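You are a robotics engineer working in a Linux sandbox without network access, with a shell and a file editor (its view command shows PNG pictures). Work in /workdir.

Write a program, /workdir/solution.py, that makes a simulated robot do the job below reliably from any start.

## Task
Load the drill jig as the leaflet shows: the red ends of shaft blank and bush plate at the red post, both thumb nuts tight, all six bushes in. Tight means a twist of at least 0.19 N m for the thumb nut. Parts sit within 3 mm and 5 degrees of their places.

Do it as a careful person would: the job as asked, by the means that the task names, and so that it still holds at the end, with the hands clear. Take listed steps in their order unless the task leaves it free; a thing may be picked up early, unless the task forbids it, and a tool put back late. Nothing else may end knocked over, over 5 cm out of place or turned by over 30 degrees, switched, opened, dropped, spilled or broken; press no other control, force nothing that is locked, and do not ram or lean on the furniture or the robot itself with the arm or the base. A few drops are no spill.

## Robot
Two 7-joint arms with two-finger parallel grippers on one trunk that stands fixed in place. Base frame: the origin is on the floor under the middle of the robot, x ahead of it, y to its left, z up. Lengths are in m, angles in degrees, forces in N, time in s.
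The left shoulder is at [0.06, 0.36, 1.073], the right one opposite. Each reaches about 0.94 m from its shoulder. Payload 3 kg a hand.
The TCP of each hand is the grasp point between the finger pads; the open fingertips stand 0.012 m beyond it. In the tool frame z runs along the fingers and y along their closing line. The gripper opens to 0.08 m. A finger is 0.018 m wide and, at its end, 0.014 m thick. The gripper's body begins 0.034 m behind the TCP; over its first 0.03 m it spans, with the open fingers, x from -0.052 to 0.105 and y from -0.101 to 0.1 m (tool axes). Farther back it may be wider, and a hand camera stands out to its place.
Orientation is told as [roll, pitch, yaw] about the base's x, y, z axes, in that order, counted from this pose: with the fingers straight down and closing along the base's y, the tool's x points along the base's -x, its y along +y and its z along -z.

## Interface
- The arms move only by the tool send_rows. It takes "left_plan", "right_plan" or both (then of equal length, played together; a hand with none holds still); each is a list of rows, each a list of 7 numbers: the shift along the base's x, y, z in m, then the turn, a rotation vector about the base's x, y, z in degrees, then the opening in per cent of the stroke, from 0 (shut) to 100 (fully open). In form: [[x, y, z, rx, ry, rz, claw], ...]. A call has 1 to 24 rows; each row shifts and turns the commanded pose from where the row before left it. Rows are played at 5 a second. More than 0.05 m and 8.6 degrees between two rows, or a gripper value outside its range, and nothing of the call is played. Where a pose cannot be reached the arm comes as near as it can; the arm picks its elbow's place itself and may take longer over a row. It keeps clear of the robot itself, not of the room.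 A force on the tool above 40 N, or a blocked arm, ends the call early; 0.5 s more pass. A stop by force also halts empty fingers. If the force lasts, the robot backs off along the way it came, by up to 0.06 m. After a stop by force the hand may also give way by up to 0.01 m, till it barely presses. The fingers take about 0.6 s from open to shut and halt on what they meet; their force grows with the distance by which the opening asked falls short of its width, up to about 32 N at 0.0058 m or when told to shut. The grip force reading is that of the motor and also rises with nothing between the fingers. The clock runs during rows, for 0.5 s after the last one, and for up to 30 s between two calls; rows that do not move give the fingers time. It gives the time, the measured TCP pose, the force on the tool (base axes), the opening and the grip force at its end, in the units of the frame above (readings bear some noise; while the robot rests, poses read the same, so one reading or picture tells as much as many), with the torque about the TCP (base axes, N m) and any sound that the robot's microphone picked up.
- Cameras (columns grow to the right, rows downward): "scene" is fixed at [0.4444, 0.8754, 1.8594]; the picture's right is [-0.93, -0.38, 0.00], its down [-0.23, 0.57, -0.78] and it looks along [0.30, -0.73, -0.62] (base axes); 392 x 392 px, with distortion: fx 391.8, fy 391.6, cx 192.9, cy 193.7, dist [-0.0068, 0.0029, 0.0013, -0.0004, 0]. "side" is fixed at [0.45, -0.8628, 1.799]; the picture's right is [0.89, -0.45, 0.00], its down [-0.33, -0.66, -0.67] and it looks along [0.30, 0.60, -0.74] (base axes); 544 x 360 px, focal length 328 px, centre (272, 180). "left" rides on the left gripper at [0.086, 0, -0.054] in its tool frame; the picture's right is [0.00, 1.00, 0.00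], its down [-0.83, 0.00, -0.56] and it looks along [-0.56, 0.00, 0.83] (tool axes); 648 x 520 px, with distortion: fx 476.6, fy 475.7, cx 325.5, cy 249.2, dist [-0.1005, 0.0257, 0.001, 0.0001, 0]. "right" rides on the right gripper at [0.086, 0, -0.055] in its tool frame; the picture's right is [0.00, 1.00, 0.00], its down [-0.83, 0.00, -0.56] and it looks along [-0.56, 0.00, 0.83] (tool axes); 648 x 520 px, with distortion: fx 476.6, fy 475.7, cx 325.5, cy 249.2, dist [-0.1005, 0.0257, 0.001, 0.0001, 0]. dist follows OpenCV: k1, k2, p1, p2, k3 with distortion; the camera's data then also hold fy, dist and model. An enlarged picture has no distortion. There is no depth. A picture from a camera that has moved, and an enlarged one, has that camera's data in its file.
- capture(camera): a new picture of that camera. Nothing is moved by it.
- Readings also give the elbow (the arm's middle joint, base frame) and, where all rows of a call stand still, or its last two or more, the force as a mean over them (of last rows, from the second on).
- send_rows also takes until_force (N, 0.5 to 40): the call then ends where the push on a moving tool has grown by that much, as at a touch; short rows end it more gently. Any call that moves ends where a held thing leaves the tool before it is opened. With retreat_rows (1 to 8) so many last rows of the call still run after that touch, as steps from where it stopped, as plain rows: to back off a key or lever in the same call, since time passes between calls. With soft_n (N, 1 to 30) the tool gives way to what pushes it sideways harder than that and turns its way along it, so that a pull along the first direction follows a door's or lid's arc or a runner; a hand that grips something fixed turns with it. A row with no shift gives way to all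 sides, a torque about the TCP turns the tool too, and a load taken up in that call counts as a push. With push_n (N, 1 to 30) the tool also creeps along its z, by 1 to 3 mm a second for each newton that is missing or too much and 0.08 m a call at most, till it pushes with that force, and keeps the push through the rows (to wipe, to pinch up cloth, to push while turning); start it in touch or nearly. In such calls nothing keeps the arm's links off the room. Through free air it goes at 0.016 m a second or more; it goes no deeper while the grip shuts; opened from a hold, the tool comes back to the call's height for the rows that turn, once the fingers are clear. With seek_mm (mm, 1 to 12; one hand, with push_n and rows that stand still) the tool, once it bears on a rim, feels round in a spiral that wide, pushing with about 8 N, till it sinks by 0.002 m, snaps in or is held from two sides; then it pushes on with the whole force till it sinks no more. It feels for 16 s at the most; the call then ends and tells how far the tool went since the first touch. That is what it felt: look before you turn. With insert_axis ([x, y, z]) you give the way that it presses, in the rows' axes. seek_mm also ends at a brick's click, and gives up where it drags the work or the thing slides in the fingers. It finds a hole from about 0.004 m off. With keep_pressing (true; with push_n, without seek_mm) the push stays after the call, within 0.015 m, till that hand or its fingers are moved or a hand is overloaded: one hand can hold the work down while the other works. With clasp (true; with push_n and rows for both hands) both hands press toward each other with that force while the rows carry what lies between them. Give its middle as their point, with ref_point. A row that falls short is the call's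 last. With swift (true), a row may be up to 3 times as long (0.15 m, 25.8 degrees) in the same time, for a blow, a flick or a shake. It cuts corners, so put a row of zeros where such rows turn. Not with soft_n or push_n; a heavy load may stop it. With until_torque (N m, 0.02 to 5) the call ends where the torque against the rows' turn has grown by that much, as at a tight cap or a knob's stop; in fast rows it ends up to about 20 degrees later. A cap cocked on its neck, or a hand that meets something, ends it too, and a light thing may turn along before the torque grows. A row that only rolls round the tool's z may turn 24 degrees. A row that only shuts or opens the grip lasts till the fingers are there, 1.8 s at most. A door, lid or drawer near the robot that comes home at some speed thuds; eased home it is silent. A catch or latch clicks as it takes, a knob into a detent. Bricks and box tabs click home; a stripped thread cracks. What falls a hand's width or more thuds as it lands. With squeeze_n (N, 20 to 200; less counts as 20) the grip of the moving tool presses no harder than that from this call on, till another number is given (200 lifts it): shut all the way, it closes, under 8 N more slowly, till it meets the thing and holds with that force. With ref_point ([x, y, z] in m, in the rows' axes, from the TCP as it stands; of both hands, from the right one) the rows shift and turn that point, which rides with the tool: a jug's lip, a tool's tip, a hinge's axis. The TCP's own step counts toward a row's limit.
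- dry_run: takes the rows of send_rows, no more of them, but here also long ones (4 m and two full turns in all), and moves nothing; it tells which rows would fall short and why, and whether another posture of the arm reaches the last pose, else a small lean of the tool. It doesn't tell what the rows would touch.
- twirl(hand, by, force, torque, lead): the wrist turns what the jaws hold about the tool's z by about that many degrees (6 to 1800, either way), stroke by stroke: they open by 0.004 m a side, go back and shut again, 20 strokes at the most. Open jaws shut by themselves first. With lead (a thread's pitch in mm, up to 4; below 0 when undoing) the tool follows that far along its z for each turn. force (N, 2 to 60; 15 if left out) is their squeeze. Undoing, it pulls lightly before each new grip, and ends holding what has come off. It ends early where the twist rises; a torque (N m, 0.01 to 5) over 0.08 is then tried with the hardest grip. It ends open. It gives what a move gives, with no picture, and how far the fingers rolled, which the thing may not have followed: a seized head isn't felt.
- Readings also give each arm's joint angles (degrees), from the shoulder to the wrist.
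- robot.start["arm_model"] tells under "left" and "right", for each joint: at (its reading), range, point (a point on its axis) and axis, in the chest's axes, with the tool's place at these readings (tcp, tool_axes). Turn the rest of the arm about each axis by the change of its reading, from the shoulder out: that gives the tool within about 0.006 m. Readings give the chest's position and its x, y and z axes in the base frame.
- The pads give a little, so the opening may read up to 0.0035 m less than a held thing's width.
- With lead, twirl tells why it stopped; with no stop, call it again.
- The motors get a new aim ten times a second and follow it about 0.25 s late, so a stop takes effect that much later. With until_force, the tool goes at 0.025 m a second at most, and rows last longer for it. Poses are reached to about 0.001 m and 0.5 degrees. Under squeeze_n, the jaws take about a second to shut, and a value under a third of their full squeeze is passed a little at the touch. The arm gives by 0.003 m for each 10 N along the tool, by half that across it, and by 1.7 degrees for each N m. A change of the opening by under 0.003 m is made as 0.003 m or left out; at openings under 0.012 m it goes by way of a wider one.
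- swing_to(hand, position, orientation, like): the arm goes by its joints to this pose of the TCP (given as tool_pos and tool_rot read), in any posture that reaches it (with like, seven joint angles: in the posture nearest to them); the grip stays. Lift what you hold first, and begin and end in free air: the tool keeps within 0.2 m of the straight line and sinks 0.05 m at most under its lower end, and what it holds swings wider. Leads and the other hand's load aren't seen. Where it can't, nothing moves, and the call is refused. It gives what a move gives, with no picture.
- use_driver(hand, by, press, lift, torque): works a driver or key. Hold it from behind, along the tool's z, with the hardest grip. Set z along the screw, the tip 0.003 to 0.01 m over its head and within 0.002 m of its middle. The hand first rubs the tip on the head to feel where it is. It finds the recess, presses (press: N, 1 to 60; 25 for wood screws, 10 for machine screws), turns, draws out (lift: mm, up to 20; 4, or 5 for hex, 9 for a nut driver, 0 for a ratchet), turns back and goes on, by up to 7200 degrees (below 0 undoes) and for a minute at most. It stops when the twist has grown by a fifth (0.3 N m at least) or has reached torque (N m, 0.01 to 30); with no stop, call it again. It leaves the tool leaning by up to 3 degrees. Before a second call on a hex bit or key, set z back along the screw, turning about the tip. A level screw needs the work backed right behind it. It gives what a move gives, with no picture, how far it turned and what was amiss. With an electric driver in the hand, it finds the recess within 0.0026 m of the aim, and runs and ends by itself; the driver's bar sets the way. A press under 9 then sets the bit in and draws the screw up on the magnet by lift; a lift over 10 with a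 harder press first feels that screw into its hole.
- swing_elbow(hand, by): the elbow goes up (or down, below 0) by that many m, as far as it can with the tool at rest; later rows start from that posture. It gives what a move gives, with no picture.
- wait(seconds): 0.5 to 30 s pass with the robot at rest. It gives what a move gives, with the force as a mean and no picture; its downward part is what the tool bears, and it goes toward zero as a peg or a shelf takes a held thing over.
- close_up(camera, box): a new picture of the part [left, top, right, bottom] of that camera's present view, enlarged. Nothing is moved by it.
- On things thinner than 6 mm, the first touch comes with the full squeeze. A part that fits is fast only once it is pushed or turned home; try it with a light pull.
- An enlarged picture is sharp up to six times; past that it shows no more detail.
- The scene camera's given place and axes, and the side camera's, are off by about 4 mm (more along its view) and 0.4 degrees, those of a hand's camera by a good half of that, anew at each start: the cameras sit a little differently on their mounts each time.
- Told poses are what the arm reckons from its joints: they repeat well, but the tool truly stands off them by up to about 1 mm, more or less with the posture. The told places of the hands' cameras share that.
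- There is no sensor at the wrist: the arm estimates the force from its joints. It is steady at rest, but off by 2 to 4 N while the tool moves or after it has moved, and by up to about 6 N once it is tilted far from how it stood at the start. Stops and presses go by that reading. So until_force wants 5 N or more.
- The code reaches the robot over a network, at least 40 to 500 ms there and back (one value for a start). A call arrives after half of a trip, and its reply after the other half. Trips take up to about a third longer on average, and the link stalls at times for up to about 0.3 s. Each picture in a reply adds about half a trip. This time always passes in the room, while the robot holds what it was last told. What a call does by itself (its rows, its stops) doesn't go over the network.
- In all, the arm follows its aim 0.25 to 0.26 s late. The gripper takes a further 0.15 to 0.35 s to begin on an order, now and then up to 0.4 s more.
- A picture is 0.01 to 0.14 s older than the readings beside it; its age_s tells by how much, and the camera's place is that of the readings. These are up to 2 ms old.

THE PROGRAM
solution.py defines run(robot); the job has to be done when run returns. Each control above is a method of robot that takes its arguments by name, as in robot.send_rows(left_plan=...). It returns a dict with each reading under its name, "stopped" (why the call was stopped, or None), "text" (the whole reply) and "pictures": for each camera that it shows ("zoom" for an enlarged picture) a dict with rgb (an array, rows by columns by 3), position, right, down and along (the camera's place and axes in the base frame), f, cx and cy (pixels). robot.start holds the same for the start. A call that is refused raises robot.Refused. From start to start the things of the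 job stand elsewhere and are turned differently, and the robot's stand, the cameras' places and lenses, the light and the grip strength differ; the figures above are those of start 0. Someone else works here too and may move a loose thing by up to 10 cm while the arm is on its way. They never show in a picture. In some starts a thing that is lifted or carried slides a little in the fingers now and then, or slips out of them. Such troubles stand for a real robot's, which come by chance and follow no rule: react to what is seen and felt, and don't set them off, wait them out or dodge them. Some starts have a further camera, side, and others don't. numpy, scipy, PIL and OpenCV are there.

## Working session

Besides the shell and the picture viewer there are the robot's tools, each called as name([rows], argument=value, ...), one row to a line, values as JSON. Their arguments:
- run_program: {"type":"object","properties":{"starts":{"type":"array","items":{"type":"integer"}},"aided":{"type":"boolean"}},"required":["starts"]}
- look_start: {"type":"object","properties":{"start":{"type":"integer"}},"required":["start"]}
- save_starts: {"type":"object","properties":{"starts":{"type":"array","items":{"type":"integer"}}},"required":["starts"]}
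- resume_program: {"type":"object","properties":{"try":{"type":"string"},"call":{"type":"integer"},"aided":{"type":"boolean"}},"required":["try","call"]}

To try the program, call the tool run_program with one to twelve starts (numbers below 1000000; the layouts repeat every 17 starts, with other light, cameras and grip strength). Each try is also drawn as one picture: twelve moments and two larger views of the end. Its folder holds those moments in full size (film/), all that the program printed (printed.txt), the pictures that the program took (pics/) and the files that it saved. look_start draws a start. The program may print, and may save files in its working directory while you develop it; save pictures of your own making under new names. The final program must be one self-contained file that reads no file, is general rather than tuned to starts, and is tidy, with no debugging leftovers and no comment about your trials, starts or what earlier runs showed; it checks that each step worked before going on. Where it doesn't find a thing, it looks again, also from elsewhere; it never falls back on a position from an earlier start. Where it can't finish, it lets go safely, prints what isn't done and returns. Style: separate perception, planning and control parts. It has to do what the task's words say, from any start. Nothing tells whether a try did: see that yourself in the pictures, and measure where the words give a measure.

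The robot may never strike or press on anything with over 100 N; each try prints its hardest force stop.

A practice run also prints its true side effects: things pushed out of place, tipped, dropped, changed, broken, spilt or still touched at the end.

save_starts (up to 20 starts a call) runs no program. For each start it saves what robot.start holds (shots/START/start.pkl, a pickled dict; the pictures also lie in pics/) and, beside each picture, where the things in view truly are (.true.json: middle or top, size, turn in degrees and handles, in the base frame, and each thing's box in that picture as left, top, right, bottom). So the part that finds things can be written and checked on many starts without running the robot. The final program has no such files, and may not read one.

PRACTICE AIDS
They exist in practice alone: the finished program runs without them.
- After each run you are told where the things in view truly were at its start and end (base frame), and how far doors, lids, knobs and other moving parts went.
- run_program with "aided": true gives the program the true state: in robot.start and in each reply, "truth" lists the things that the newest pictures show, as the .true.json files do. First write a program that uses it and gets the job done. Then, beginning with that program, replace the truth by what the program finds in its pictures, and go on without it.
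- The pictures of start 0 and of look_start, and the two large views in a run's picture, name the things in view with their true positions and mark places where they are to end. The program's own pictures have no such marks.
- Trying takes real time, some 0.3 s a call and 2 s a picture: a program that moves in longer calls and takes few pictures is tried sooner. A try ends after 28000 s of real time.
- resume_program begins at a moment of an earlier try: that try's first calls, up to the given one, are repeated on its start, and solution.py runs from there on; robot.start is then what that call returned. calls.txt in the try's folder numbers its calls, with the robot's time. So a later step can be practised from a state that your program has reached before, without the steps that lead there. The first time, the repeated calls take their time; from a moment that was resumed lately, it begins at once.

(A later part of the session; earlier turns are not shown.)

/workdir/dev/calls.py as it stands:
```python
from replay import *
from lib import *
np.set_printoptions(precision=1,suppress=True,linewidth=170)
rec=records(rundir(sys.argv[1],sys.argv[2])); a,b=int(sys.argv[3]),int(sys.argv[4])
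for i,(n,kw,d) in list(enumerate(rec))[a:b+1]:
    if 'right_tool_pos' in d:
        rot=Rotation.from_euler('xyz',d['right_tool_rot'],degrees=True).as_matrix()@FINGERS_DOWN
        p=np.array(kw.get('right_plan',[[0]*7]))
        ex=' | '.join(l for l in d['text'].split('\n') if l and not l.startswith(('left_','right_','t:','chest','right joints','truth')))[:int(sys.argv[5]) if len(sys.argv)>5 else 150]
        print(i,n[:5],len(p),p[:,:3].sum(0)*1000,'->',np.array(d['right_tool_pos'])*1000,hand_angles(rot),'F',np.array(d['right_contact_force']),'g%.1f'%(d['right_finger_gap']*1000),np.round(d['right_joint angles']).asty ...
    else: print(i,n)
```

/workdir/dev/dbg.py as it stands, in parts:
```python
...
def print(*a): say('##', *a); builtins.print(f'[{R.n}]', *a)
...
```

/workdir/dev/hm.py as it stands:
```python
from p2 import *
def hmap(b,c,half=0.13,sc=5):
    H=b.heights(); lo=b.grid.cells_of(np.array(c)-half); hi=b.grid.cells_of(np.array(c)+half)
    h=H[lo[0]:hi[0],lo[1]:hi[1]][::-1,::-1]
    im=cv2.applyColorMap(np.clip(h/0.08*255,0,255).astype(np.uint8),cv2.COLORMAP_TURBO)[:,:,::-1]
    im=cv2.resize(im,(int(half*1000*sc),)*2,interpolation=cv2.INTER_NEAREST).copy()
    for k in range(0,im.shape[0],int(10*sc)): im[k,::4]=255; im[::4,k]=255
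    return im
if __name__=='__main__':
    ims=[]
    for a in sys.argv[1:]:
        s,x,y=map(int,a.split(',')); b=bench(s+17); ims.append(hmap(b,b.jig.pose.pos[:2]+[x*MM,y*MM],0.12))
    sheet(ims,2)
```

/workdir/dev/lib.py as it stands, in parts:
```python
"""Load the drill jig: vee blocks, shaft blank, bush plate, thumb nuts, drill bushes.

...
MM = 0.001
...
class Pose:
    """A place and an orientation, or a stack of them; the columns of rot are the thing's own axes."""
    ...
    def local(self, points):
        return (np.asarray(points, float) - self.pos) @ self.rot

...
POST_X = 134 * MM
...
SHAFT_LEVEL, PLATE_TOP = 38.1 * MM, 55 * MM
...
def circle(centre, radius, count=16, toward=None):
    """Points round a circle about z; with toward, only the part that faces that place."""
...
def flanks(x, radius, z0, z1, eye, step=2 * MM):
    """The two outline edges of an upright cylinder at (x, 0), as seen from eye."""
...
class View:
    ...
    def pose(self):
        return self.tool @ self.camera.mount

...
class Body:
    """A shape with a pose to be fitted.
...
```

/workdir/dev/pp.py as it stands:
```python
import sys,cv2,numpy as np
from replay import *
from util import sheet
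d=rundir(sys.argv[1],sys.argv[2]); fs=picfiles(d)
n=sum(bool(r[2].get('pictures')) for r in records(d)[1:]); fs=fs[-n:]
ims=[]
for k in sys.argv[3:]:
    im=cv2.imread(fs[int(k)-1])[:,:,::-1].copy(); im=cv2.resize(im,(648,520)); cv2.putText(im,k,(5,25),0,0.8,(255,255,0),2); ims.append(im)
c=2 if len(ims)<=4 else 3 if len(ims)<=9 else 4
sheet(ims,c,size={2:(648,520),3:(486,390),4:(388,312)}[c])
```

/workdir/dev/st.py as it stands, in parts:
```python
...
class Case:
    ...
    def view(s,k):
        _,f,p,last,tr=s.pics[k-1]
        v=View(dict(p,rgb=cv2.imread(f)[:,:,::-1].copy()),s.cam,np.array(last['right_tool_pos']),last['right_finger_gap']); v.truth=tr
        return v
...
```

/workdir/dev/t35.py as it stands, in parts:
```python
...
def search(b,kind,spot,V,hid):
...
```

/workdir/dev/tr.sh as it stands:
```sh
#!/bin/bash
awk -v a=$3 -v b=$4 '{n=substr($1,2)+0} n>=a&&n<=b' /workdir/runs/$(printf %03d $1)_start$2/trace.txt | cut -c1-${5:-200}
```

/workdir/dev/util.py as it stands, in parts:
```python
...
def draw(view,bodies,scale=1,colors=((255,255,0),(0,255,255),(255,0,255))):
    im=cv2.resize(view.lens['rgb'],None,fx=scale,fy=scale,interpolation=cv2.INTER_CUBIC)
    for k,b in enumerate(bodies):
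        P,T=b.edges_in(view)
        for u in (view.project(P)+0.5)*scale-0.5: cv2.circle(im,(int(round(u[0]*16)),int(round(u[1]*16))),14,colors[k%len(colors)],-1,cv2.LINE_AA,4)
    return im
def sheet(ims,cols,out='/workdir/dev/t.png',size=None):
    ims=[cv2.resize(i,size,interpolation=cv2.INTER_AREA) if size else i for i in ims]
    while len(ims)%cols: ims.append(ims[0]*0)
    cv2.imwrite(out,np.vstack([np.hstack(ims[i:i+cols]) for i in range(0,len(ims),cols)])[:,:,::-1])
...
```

```bash
cd /workdir/dev && grep -E "PLAN|##|DROP|set_down|fit_held.*none|recognise.*-> drill" ../runs/023_start35/trace.txt | awk -F'[][ ]' '$2>300 && $2<790' | sed 's/drill bush//g; s/guess \[[^]]*\]//' | cut -c1-200; cat p2.py p3.py
```

```text
[309 p82 1135s] ## Setback: the hand has no room at the .
[379 p114 1414s] recognise   ->  [ 689.7 -106.8  807.1] up 0.36 s0.94 err [0.7 0.2 0.1] tilt 69 yaw 98.0 col 0.94 (11s)
[379 p114 1414s] PLAN  [ 689.7 -106.8  807.1] up 0.36 s0.94 err [0.7 0.2 0.1] tilt 69 yaw 98.0 :: c18.7 g8.5 sw0 firm 0 seat None room4 sh0 pick [90.  9.  0.] place [137.   8.   3.] tool [-8.7 14.4]
[392 p116 1470s] DROP  [ 690.3 -107.1  903.8] gap 0.0
[392 p116 1470s] ## Setback: the  slipped out of the fingers.
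[397 p118 1482s] recognise   ->  [ 691.5 -108.8  807.2] up 0.36 s0.92 err [ 0.5  0.2 -0.8] tilt 71 yaw 118.0 col 0.93 
[397 p118 1482s] PLAN  [761.6 -93.8 811. ] up 1.00 s0.91 err [ 0.6 -0.8  1. ] tilt 0 yaw 46.0 :: c2.3 g0.9 sw0 firm 1 seat -75 room4 sh0 pick [10.  0.  0.] place [-0.  0.  0.] tool [ 0.  24.5]
[419 p122 1525s] PLAN  [781.2  14.3 810.7] up 1.00 s0.95 err [ 0.2 -0.7  0.7] tilt 0 yaw 13.0 :: c10.8 g2.5 sw0 firm 1 seat -21 room4 sh2 pick [170.  12.   0.] place [-80.  12.   0.] tool [-4.2 24.1]
[427 p125 1546s] ## Setback: the  is no longer there.
[470 p142 1663s] recognise   ->  [736.8  68.6 808.9] up 0.00 s0.83 err [-0.2 -0.4  0.9] tilt 90 yaw 40.0 col 0.79 
[470 p142 1663s] PLAN  [736.8  68.6 808.9] up 0.00 s0.83 err [-0.2 -0.4  0.9] tilt 90 yaw 40.0 :: c24.5 g5.9 sw0 firm 0 seat None room4 sh0 pick [ 41. -24.   0.] place [ 31. -24.   0.] tool [-7.9  9.9
[478 p143 1708s] ## Setback: the hand met something over the .
[485 p145 1727s] recognise   ->  [736.9  68.4 808.8] up 0.00 s0.83 err [-0.1 -0.6  0.8] tilt 90 yaw 40.0 col 0.78 
[485 p145 1727s] PLAN  [670.8   3.  810.6] up 1.00 s0.91 err [ 0.8 -0.   0.6] tilt 0 yaw 127.0 :: c0.7 g0.2 sw0 firm 1 seat -48 room4 sh0 pick [90.  0.  0.] place [90.  0.  0.] tool [ 0. 23.]
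[508 p149 1770s] PLAN  [608.6 -40.1 810.5] up 1.00 s0.86 err [ 0.6 -0.1  0.5] tilt 0 yaw -65.0 :: c3.9 g1.7 sw0 firm 1 seat -21 room4 sh0 pick [-180.    0.    0.] place [-80.   0.   0.] tool [ 6. 23.]
[532 p153 1819s] PLAN  [775.6 -41.  810.5] up 1.00 s0.96 err [ 0.6 -0.   0.5] tilt 0 yaw -138.0 :: c3.0 g2.5 sw0 firm 1 seat 33 room4 sh0 pick [-170.   12.    0.] place [-80.  12.   0.] tool [-1.  24.
[556 p157 1872s] PLAN  [736.9  68.4 808.8] up 0.00 s0.83 err [-0.1 -0.6  0.8] tilt 90 yaw 40.0 :: c27.3 g8.0 sw0 firm 0 seat None room4 sh0 pick [-140.   45.   -1.] place [-150.   15.   -1.] tool [-11
[569 p159 1939s] set_down [ 635.3 -160.9  807.9] [-150.   60.   90.] 
[575 p161 1953s] recognise   ->  [ 631.4 -151.1  807.8] up 0.00 s0.87 err [ 0.4 -0.1 -0.2] tilt 90 yaw 29.0 col 0.83 
[575 p161 1953s] PLAN  [ 631.4 -151.1  807.8] up 0.00 s0.87 err [ 0.4 -0.1 -0.2] tilt 90 yaw 29.0 :: c12.3 g5.5 sw0 firm 1 seat 72 room4 sh4 pick [120.  38.   0.] place [ 90. -52.   0.] tool [-8.7 21.
[588 p164 1980s] fit_held none 
[588 p164 1980s] ## Setback: the  has slid too far in the fingers.
[593 p164 1996s] set_down [ 630.3 -152.2  807.9] [119.7  90.    0. ] 
[597 p166 2005s] recognise   ->  [ 625.5 -143.8  808.2] up 0.00 s0.86 err [0.5 0.2 0.2] tilt 90 yaw 29.0 col 0.82 
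[597 p166 2005s] PLAN  [ 625.5 -143.8  808.2] up 0.00 s0.86 err [0.5 0.2 0.2] tilt 90 yaw 29.0 :: c12.4 g5.5 sw0 firm 1 seat 72 room4 sh4 pick [120.  38.   0.] place [ 90. -52.   0.] tool [-8.7 21.8]
[611 p169 2034s] fit_held none 
[611 p169 2034s] ## Setback: the  has slid too far in the fingers.
[616 p169 2049s] set_down [ 624.3 -152.2  807.9] [120.4  90.    0. ] 
[620 p171 2058s] recognise   ->  [ 619.4 -144.1  807.8] up 0.00 s0.89 err [ 0.4 -0.1 -0.2] tilt 90 yaw 30.0 col 0.84 
[620 p171 2058s] PLAN  [ 691.5 -108.8  807.2] up 0.36 s0.92 err [ 0.5  0.2 -0.8] tilt 71 yaw 118.0 :: c12.3 g7.5 sw0 firm 1 seat None room4 sh0 pick [90. 39.  0.] place [ 20. -30.   0.] tool [-10.6  1
[634 p173 2120s] set_down [710.3  35.8 799.9] [20.  0.  0.] 
[638 p175 2131s] recognise   ->  [708.3  35.8 811.3] up 1.00 s0.89 err [ 0.3 -0.2  1.3] tilt 0 yaw 31.0 col 0.79 
[638 p175 2131s] PLAN  [708.3  35.8 811.3] up 1.00 s0.89 err [ 0.3 -0.2  1.3] tilt 0 yaw 31.0 :: c1.6 g1.3 sw0 firm 1 seat 72 room4 sh0 pick [60. -6.  0.] place [60. -6.  0.] tool [-1.  24.4]
[661 p179 2174s] PLAN  [ 619.4 -144.1  807.8] up 0.00 s0.89 err [ 0.4 -0.1 -0.2] tilt 90 yaw 30.0 :: c12.1 g3.1 sw0 firm 1 seat None room4 sh0 pick [-58.   0.   0.] place [-0. 21.  0.] tool [ 8. 15.]
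[677 p181 2238s] set_down [ 629.6 -152.2  803.7] [ -0. -69.   0.] 
[681 p183 2244s] recognise   ->  [ 619.4 -152.6  808.1] up 0.37 s0.91 err [ 0.4 -0.6  1.1] tilt 69 yaw 92.0 col 0.76 (10s)
[681 p183 2244s] PLAN  [ 619.4 -152.6  808.1] up 0.37 s0.91 err [ 0.4 -0.6  1.1] tilt 69 yaw 92.0 :: c7.0 g3.9 sw0 firm 1 seat 6 room4 sh2 pick [ -0. -30.  -1.] place [90. 38.  0.] tool [ 3.5 24.3]
[694 p185 2280s] DROP  [ 621.3 -154.8  930. ] gap 0.0
[694 p185 2280s] ## Setback: the  slipped out of the fingers.
[699 p187 2288s] recognise   ->  [ 619.2 -151.3  807.9] up 0.36 s0.88 err [ 0.2 -0.3 -0.1] tilt 70 yaw 92.0 col 0.72 
[699 p187 2288s] PLAN  [ 619.2 -151.3  807.9] up 0.36 s0.88 err [ 0.2 -0.3 -0.1] tilt 70 yaw 92.0 :: c7.9 g5.2 sw0 firm 1 seat 6 room4 sh0 pick [177.  39.   0.] place [ 70. -30.   0.] tool [-2.9 26. ]
[713 p189 2322s] DROP  [ 673.3 -237.   923.8] gap 0.0
[713 p189 2322s] ## Setback: the  slipped out of the fingers.
[757 p208 2436s] recognise   ->  [ 644.7 -199.   810.4] up -1.00 s0.83 err [ 0.7 -0.   0.4] tilt 180 yaw 31.0 col 0.93 
[757 p208 2436s] PLAN  [ 644.7 -199.   810.4] up -1.00 s0.83 err [ 0.7 -0.   0.4] tilt 180 yaw 31.0 :: c38.1 g4.1 sw0 firm 0 seat None room4 sh0 pick [5. 1. 0.] place [5. 1. 0.] tool [5.  1.8]
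[772 p210 2488s] set_down [ 630.3 -160.2  819.9] [180.   0. 180.] 
[776 p212 2495s] recognise   ->  [ 630.4 -159.8  810.6] up -1.00 s0.81 err [0.4 0.2 0.6] tilt 180 yaw 30.0 col 0.92 (10s)
[776 p212 2495s] PLAN  [ 630.4 -159.8  810.6] up -1.00 s0.81 err [0.4 0.2 0.6] tilt 180 yaw 30.0 :: c37.2 g3.2 sw0 firm 1 seat None room4 sh0 pick [ 0. -0.  0.] place [ 0. -0.  0.] tool [0. 7.]
from util import *; import sys,time,pickle
KINDS={k.name:k for k in (JIG,RACK,PLATE,SHAFT,VEE,NUT,BUSH,CRADLE,STAND)}
def bench(s):
    d=pickle.load(open(f'/workdir/dev/bench{s}.pkl','rb'))
    b=Bench(Thing(JIG,Pose(*d['jig']),1,seated=True),d['z']); b.clutter=d['clutter']; b.area=d['area']
    b.things+=[Thing(KINDS[n],Pose(p,r),1) for n,p,r in d['things']]
    return b
R=Reach(np.array([.06,-.36,1.073]))
def desc(t):
    if t is None: return 'NONE'
    return 'c%.1f g%.1f sw%.0f seat %s room%.0f sh%.0f pick %s place %s'%(t.cost,t.grip.cost,t.grip.sweep*1000,t.seat and round(t.seat.pos[0]*1000),t.room*1000,t.short*1000,np.round(hand_angles(t.pick.rot)),np.round(hand_angles((t.target@t.grip.tool).rot)))
def run(s):
    b=bench(s); J=b.jig.pose
    def say(tag,th,t,t0): print(f'{s-17} {tag} {th.kind.name:11s} at {np.round((th.middle-J.pos)*1000)[:2]} up {th.pose.rot[2,2]:.1f} {desc(t)} {time.time()-t0:.0f}s',flush=True)
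    for step in STEPS[3:]:
        for th in b.loose(step.kind):
            t0=time.time(); t=Planner(b,R,th).early_move(step)
            if t: say('EARLY',th,t,t0); th.pose=t.target
    for step in STEPS:
        seats=list(step.seats)
        for th in sorted(b.loose(step.kind),key=lambda t:(t.upright,abs(J.local(t.middle)[1])+max(abs(J.local(t.middle)[0])-.15,0) if t.kind is not BUSH else -t.middle[2])):
            for k in range(3):
                t0=time.time(); t=Planner(b,R,th).next_move(step,seats)
                if t is None or t.cost>float(sys.argv[1]) or k or t.seat is None: say('',th,t,t0)
                if t is None: break
                th.pose=t.target
                if t.seat: th.seated=True; seats.remove(t.seat); break
if __name__=='__main__':
    for s in map(int,sys.argv[2:]): run(s+17)
from p2 import *
def loaded(s,n=4):
    b=bench(s)
    for step in STEPS[:n]:
        for th,seat in zip(b.loose(step.kind),step.seats): th.pose=b.jig.pose@seat; th.seated=True
    return b
for a in sys.argv[1:]:
    s,x,y,n=map(int,a.split(',')); b=loaded(s,n); J=b.jig.pose
    th=min(b.loose(BUSH),key=lambda t:norm((t.middle-J.pos)[:2]-np.array([x,y])*MM))
    P=Planner(b,R,th); out=[]
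    print(a,'J',J.pos,'axis',th.pose.axis(2),'mid',(th.middle-J.pos)*1000)
    for g in (GRIPS[BUSH] if th.upright else list(pinches(th))):
        for spin in BUSH.spins if th.upright else [0]:
            tool=Pose(th.pose.pos,th.pose.rot@spin_about_z(spin))@g.tool
            if abs(tool.rot[2,1])<.08 and tool.rot[2,2]<-.55:
                r=[]
                for skin in (finger_skin(g.width+.004),HAND_BODY):
                    p=tool(skin); h=p[:,2]-P.tops[b.grid.cells_of(p)][:,-1]; i=h.argmin(); r.append((h[i]*1000,skin[i]*1000,(p[i]-J.pos)*1000))
                out.append((min(r[0][0],r[1][0]),hand_angles(tool.rot),g,r,R.cost(tool)))
    out.sort(key=lambda o:-o[0]); seen=set()
    for o in out:
        key=tuple(np.round(o[1][:2]))
        if key in seen: continue
        seen.add(key); print('  %.1f'%o[0],np.round(o[1][:2]),'g%.1f r%.1f'%(o[2].cost,o[4]),*[f'{r[0]:.1f} {np.round(r[1])}@{np.round(r[2])}' for r in o[3]])
        if len(seen)>5: break
```

```bash
cd /workdir/dev && ./tr.sh 23 35 30 310 200 | grep -vE "twirl|twist|FORCE|correction|is_seated|fit_held|again|take |insert" | sed 's/guess \[[^]]*\]//' | cut -c1-190 | tail -32; python3 calls.py 23 35 471 479 120; python3 pp.py 23 35 143 164 163 169
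```

```text
[34 p15 75s] locate_jig [ 722.3 -280.2  799.9] [-90.1   0.    0. ] mount [ 3.5 -1.8 -0.6] (8s)
[34 p15 75s] remap 13 views (6s)
[38 p17 98s] recognise vee block  -> vee block [ 664.1 -514.   815.9] up 1.00 s0.92 err [0.1 0.  0.9] tilt 0 yaw -128.0 col 0.96 
[42 p19 107s] recognise vee block  -> vee block [ 765.9 -529.3  815.6] up 1.00 s0.97 err [-0.1 -0.3  0.6] tilt 0 yaw -3.0 col 0.96 
[42 p19 107s] recognise shaft blank  -> shaft blank [ 574.4 -280.1  819. ] up 1.00 s0.60 err [ 0.4 -0.1 -0. ] tilt 0 yaw 90.0 col 0.70 (26s)
[42 p19 107s] recognise bush plate  -> bush plate [ 630.5 -268.8  805.7] up 1.00 s0.83 err [ 0.5  0.2 -0.3] tilt 0 yaw 92.0 col 0.49 
[46 p21 143s] recognise thumb nut  -> thumb nut [ 539.6 -497.9  807.6] up 1.00 s0.97 err [-0.4  0.1  0.6] tilt 0 yaw 178.0 col 0.88 
[51 p23 153s] recognise thumb nut  -> thumb nut [541.1 -21.7 807.7] up 1.00 s0.96 err [0.1 0.3 0.7] tilt 0 yaw 35.0 col 0.36 
[55 p25 161s] recognise drill bush  -> drill bush [670.8   3.  810.6] up 1.00 s0.91 err [ 0.8 -0.   0.6] tilt 0 yaw 127.0 col 0.79 
[59 p27 168s] recognise drill bush  -> drill bush [608.6 -40.1 810.5] up 1.00 s0.86 err [ 0.6 -0.1  0.5] tilt 0 yaw -65.0 col 0.79 
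[64 p29 182s] recognise drill bush  -> drill bush [781.2  14.3 810.7] up 1.00 s0.95 err [ 0.2 -0.7  0.7] tilt 0 yaw 13.0 col 0.69 
[69 p31 195s] recognise drill bush  -> drill bush [775.6 -41.  810.5] up 1.00 s0.96 err [ 0.6 -0.   0.5] tilt 0 yaw -138.0 col 0.79 
[74 p33 208s] recognise drill bush  -> drill bush [761.6 -93.8 811. ] up 1.00 s0.91 err [ 0.6 -0.8  1. ] tilt 0 yaw 46.0 col 0.78 
[80 p35 220s] recognise drill bush  -> None err [-49.7  60.8  -2.1] tilt 0 yaw 127.0 (14s)
[85 p37 244s] recognise drill bush  -> None err [-75.7  66.8  -2.1] tilt 0 yaw 127.0 (14s)
[89 p39 266s] recognise drill bush  -> None err [-19.7  66.8  -2.1] tilt 0 yaw 127.0 (13s)
[93 p41 290s] recognise drill bush  -> None err [  95.3 -269.2   60.9] tilt 0 yaw 46.0 (12s)
[97 p43 312s] recognise drill bush  -> drill bush [ 868.9 -397.   863.8] up -0.05 s0.79 err [ 107.9 -304.    53.8] tilt 0 yaw 46.0 col 0.56 (14s)
[97 p43 312s] PLAN vee block [ 664.1 -514.   815.9] up 1.00 s0.92 err [0.1 0.  0.9] tilt 0 yaw -128.0 :: c0.2 g0.1 sw0 firm 1 seat 54 room4 sh0 pick [52.  0.  0.] place [90.  0.  0.] tool [ 
[116 p47 378s] PLAN vee block [ 765.9 -529.3  815.6] up 1.00 s0.97 err [-0.1 -0.3  0.6] tilt 0 yaw -3.0 :: c10.7 g4.5 sw0 firm 1 seat -62 room4 sh0 pick [87.  0.  0.] place [-0.  0.  0.] too
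[136 p51 416s] PLAN shaft blank [ 574.4 -280.1  819. ] up 1.00 s0.60 err [ 0.4 -0.1 -0. ] tilt 0 yaw 90.0 :: c3.4 g1.3 sw0 firm 1 seat 0 room4 sh0 pick [90.  0.  0.] place [-90.   0.   0.] t
[149 p53 447s] DROP shaft blank [ 667.2 -277.1  921.4] gap 0.0
[149 p53 447s] ## Setback: the shaft blank slipped out of the fingers.
[180 p66 511s] remap 13 views (3s)
[180 p66 511s] recognise shaft blank  -> shaft blank [ 655.3 -272.5  819.1] up 1.00 s0.62 err [0.3 0.5 0.1] tilt 7 yaw -22.0 col 0.84 (23s)
[180 p66 511s] PLAN shaft blank [ 655.3 -272.5  819.1] up 1.00 s0.62 err [0.3 0.5 0.1] tilt 7 yaw -22.0 :: c6.2 g4.0 sw0 firm 1 seat 0 room4 sh0 pick [158.   3.   0.] place [90.  0.  0.] too
[201 p70 586s] PLAN bush plate [ 630.5 -268.8  805.7] up 1.00 s0.83 err [ 0.5  0.2 -0.3] tilt 0 yaw 92.0 :: c4.2 g1.0 sw0 firm 1 seat 0 room4 sh0 pick [92.  0.  0.] place [-90.   0.   0.] to
[225 p74 635s] PLAN thumb nut [ 539.6 -497.9  807.6] up 1.00 s0.97 err [-0.4  0.1  0.6] tilt 0 yaw 178.0 :: c0.5 g0.0 sw0 firm 1 seat 134 room4 sh8 pick [30.  0.  0.] place [30.  0.  0.] too
[270 p77 890s] screw_down True 
[272 p78 892s] PLAN thumb nut [541.1 -21.7 807.7] up 1.00 s0.96 err [0.1 0.3 0.7] tilt 0 yaw 35.0 :: c0.5 g0.0 sw0 firm 1 seat -134 room4 sh8 pick [30.  0.  0.] place [30.  0.  0.] tool [ 0.
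[307 p81 1133s] screw_down True 
[309 p82 1135s] ## Setback: the hand has no room at the drill bush.
471 send_ 13 [ 40.5 -11.  -49.7] -> [727.4  60.5 861.5] [ 40.7 -23.9  -0.2] F [ 2.3 -0.4  1. ] g28.1 [24 49  9 85 -6 23 -7] 
472 close_up
473 send_ 9 [  0.1  -0.9 -21. ] -> [727.1  59.3 840.7] [ 41.7 -23.9  -0.2] F [2.  0.3 1.3] g28.1 [24 51 10 85 -6 21 -8] 
474 send_ 2 [0.3 0.3 0.1] -> [727.4  60.2 840.6] [ 42.2 -24.3   0. ] F [1.6 0.7 1.7] g28.1 [24 51 10 85 -6 21 -9] 
475 send_ 2 [ 0.1 -0.4  0.2] -> [727.   59.6 841.7] [ 41.7 -23.9   0.2] F [1.4 1.3 0.1] g28.1 [24 51 10 85 -6 21 -9] 
476 send_ 2 [ 0.4  0.1 -0.6] -> [727.9  59.1 840.3] [ 41.7 -23.9   0.2] F [ 1.3  0.7 -0.1] g28.1 [23 51 10 85 -6 21 -9] 
477 send_ 2 [-0.3  0.4  0.4] -> [727.6  60.6 840.5] [ 41.7 -23.9   0.2] F [ 0.9  1.  -0.5] g28.1 [24 51 10 84 -6 22 -9] 
478 send_ 10 [  0.   0. -24.] -> [726.8  60.3 831.5] [ 41.7 -24.    0.4] F [0.8 0.  2.9] g28.1 [24 52 10 84 -6 21 -9] stopped in row 6 (right hand): the force on the tool changed by as much as was asked; the commanded pose now lies on the
479 send_ 6 [ 0.  0. 25.] -> [727.5  60.2 856.3] [ 41.7 -23.9   0.2] F [ 1.6 -0.9  2.6] g28.1 [23 50 10 85 -6 23 -9] 
```

View /workdir/dev/t.png

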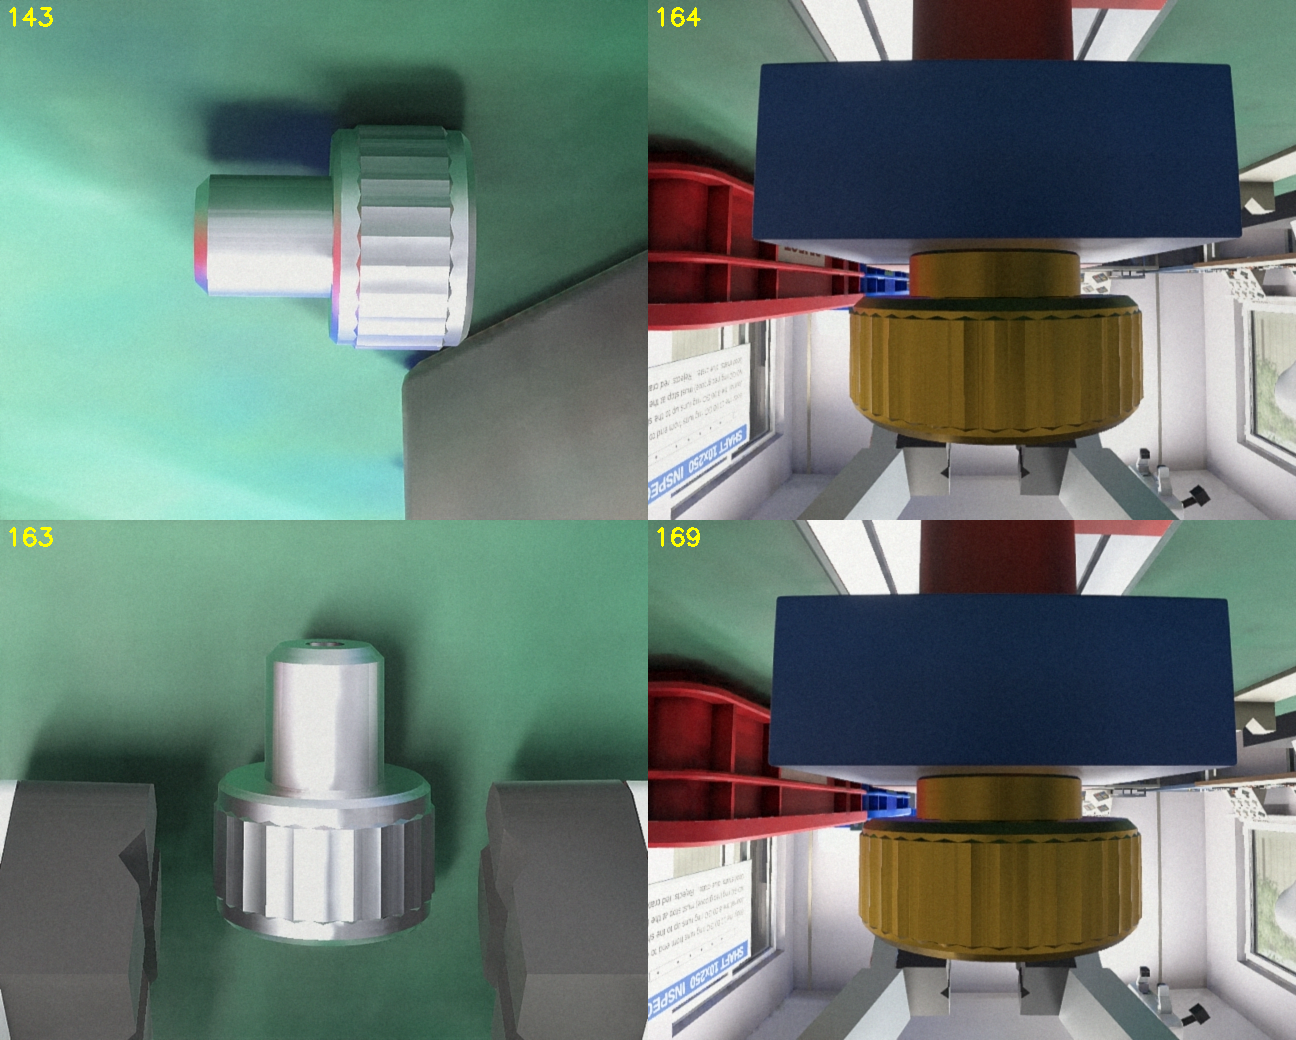

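```bash
cd /workdir/dev && python3 pp.py 23 35 42 43 75 76; grep -h "recognise thumb nut" ../runs/02[0-3]_*/trace.txt | grep -oE "tilt [0-9]+" | sort | uniq -c; grep -h "recognise drill bush.*-> drill" ../runs/02[23]_*/trace.txt | awk '{for(i=1;i<=NF;i++) if($i=="err") print}' | python3 -c "
import sys,re
for l in sys.stdin:
    m=re.search(r'err \[([^\]]*)\]',l); e=max(abs(float(v)) for v in m[1].split())
    if e>3: print(l[:200].strip())"
```

```text
     67 tilt 0
[530 p149 1386s] recognise drill bush guess [ 620.  -293.5  861.8] -> drill bush [ 622.6 -295.6  855.2] up 0.99 s0.77 err [ 0.6  1.4 -9.8] tilt 180 yaw 179.0 col 0.82 (11s)
[97 p43 312s] recognise drill bush guess [ 868.3 -390.2  873.9] -> drill bush [ 868.9 -397.   863.8] up -0.05 s0.79 err [ 107.9 -304.    53.8] tilt 0 yaw 46.0 col 0.56 (14s)
[602 p160 2007s] recognise drill bush guess [641.3 -82.3 825.6] -> drill bush [649.2 -85.8 808.1] up -0.14 s0.89 err [  0.2 -80.8 -13.9] tilt 69 yaw -29.0 col 1.00 (10s)
```

View /workdir/dev/t.png

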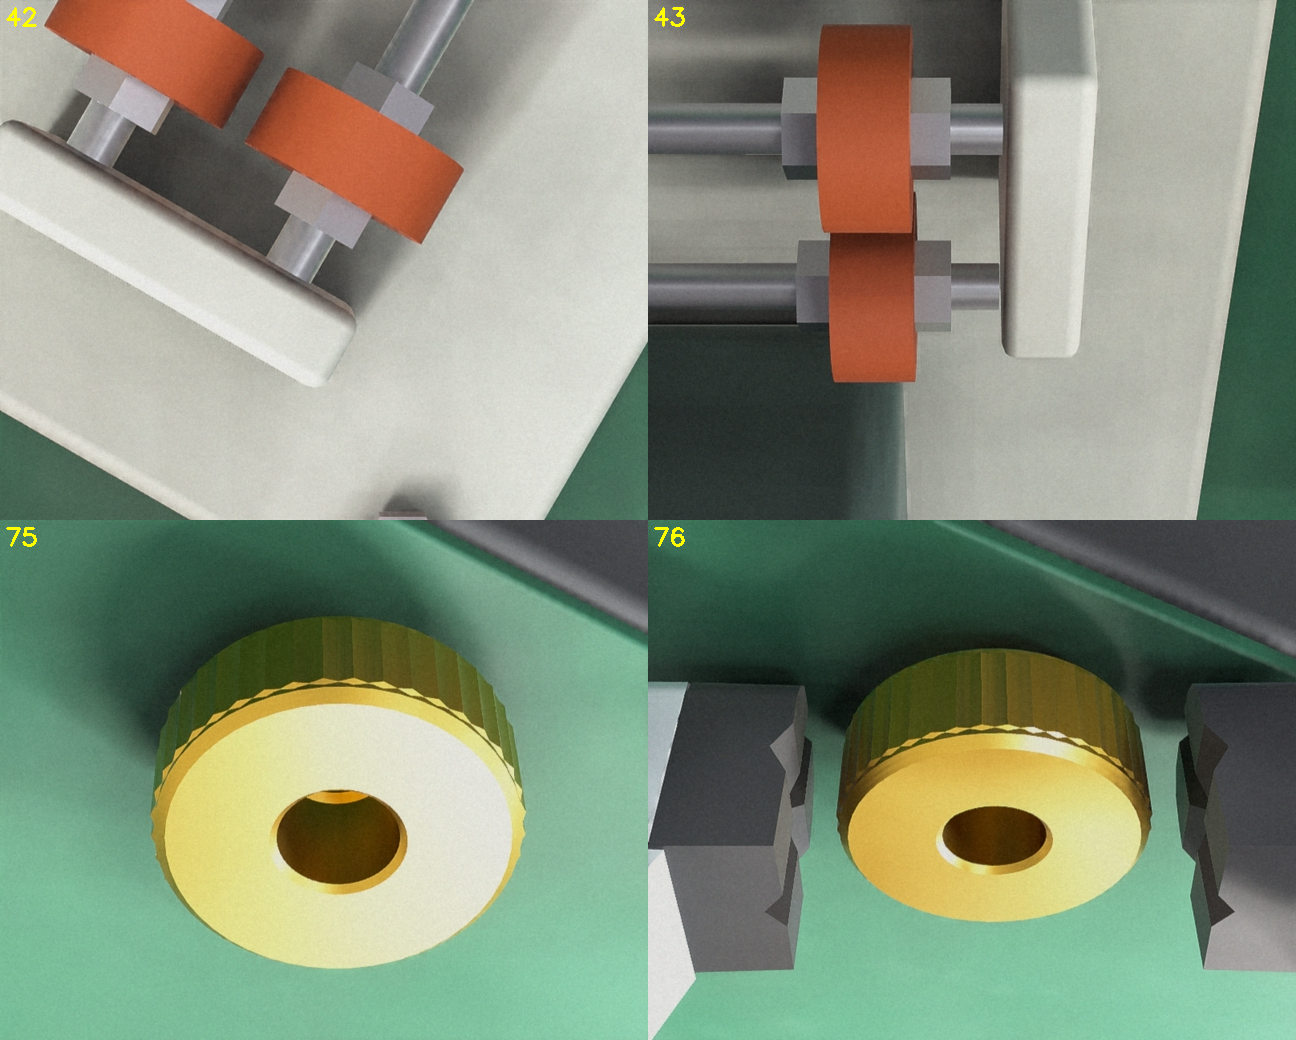

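```bash
cd /workdir/dev && ./tr.sh 23 38 575 660 200 | grep -vE "FORCE|correction|is_seated|insert" | cut -c1-210; python3 pp.py 23 38 158 159 160 175
```

```text
[578 p154 1922s] remap 13 views (3s)
[583 p156 1938s] recognise drill bush guess [721.8 -52.  810.6] -> drill bush [723.2 -56.3 806.5] up 0.00 s0.91 err [ 0.2 -0.3 -1.5] tilt 90 yaw 171.0 col 0.76 
[583 p156 1938s] PLAN drill bush [723.2 -56.3 806.5] up 0.00 s0.91 err [ 0.2 -0.3 -1.5] tilt 90 yaw 171.0 :: c22.5 g6.6 sw0 firm 0 seat None room4 sh0 pick [ 6. -7. -3.] place [ 45. -16.  -5.] tool [-
[585 p157 1970s] again 1 drill bush [723.9 -56.5 806.5] up 0.00 s0.85 err [ 0.9 -0.5 -1.5] tilt 90 yaw 171.0
[594 p158 1987s] take gap 20.5 hold [ 3.2 -9.7  8.8] [ 22.5 -83.  -97.8] joints [ 52.2  51.3 -33.8  85.8  28.9  46.8   4.4] 
[596 p158 1994s] DROP drill bush [641.3 -82.3 924.2] gap 0.0
[596 p158 1994s] ## Setback: the drill bush slipped out of the fingers.
[602 p160 2007s] recognise drill bush guess [641.3 -82.3 825.6] -> drill bush [649.2 -85.8 808.1] up -0.14 s0.89 err [  0.2 -80.8 -13.9] tilt 69 yaw -29.0 col 1.00 (10s)
[602 p160 2007s] ## Setback: the hand has no room at the drill bush.
[630 p173 2090s] remap 13 views (3s)
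[634 p175 2104s] recognise drill bush guess [647.8  -4.  814.6] -> drill bush [649.5  -5.4 822.3] up 0.36 s0.94 err [ 0.5 -0.4  0.3] tilt 69 yaw -29.0 col 0.98 
[634 p175 2104s] PLAN drill bush [649.5  -5.4 822.3] up 0.36 s0.94 err [ 0.5 -0.4  0.3] tilt 69 yaw -29.0 :: c10.9 g6.2 sw0 firm 1 seat 33 room4 sh2 pick [ 62. -17.   0.] place [130.  52.   0.] tool [
[636 p176 2109s] again 1 drill bush [649.4  -5.  822.5] up 0.36 s1.00 err [0.4 0.  0.5] tilt 69 yaw -29.0
[645 p177 2126s] take gap 14.8 hold [-14.9  -0.   21.7] [-180.   52.  180.] joints [ 38.1  33.5  -8.3 107.3  30.   28.2 -57.8] 
[647 p178 2131s] fit_held drill bush moved [ 0.8  0.  -1. ] [-0.   0.2  0. ] err [ 0.6 -0.7 -0.5] tilt 1 yaw 33.0 
[657 p179 2150s] PLAN drill bush [521.5  -1.6 809.8] up 1.00 s0.90 err [ 0.5  0.4 -0.2] tilt 0 yaw 52.0 :: c0.5 g0.2 sw0 firm 1 seat 72 room4 sh0 pick [60.  0.  0.] place [60.  0.  0.] tool [ 0. 23.]
[659 p180 2154s] again 1 drill bush [521.2  -2.1 810. ] up 1.00 s0.91 err [ 0.2 -0.1  0. ] tilt 0 yaw 52.0
```

View /workdir/dev/t.png

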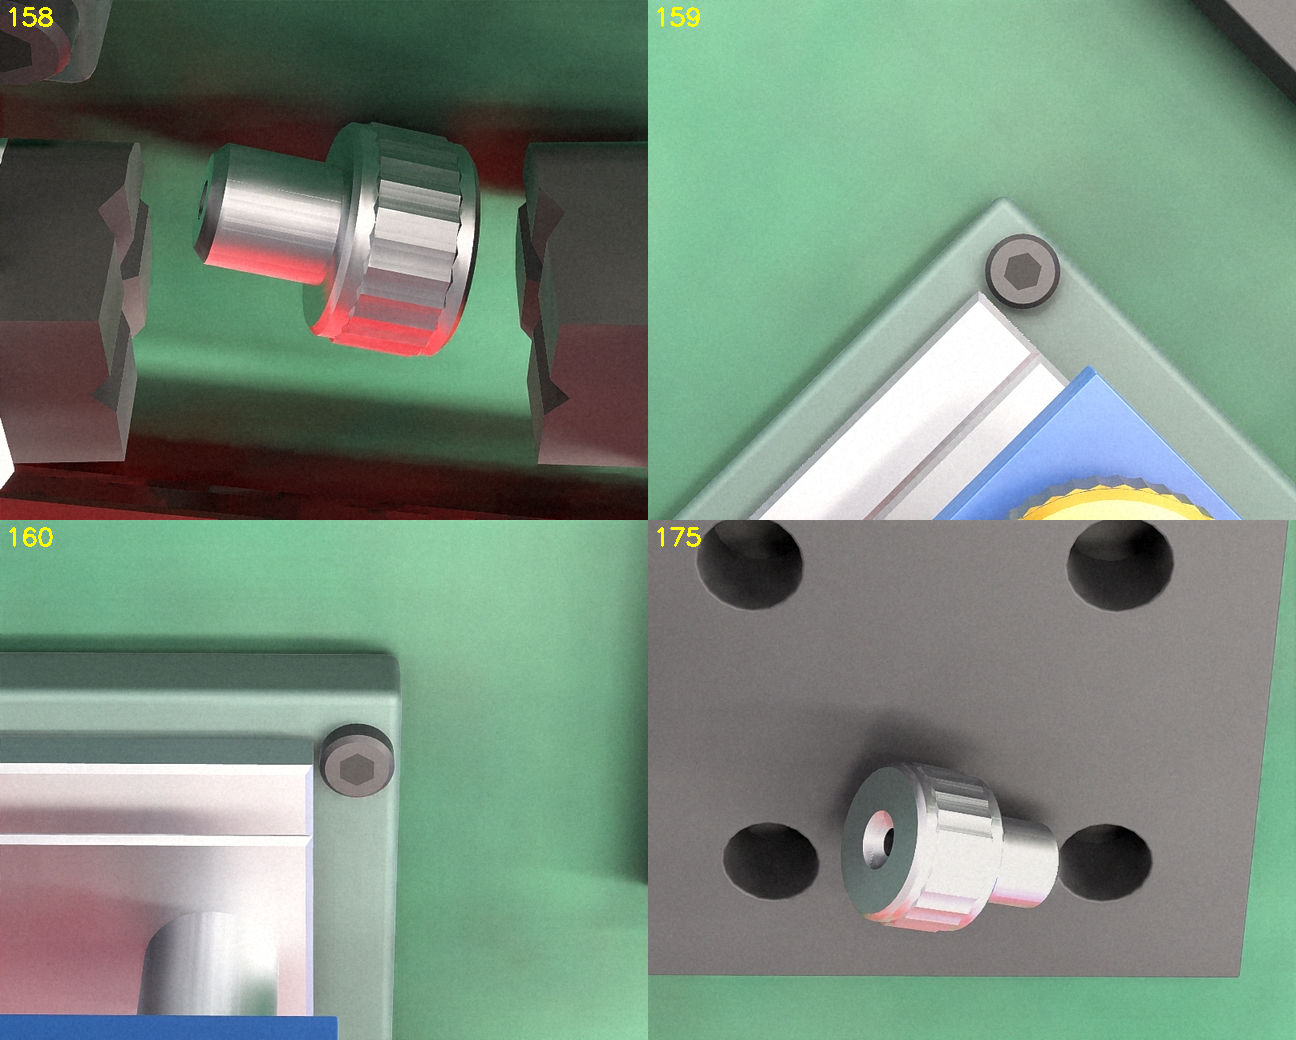

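```bash
cd /workdir/dev && ls ../runs/023_start35/*.pkl && cat > t40.py <<'EOF'
from st import *
import glob
c=Case(23,35,int(sorted(glob.glob('../runs/023_start35/st_*'))[0].split('_')[-1][:-4])); b=c.b
N=b.jig.pose@Pose([POST_X,0,PLATE_TOP])
ims=[]
for k in (164,169):
    v=c.view(k); eye=N.local(v.pose.pos); print(eye*1000)
    def E(eye):
        return flanks(0,13*MM,5.3*MM,12.6*MM,eye,1*MM)+flanks(0,8*MM,0.8*MM,3*MM,eye,0.5*MM)+[circle(0*Z,7.5*MM,40,eye),circle(4*MM*Z,12*MM,40,eye),circle(14*MM*Z,12*MM,40,eye)]
    ims.append(draw(v,[Body(E,N,(1,)*6)],1))
sheet(ims,2)
EOF
python3 t40.py
```

```text
../runs/023_start35/rec.pkl
../runs/023_start35/st_180.pkl
../runs/023_start35/st_337.pkl
../runs/023_start35/st_463.pkl
../runs/023_start35/st_748.pkl
[44.9   2.21  3.7 ]
[46.63  2.57  3.31]
```

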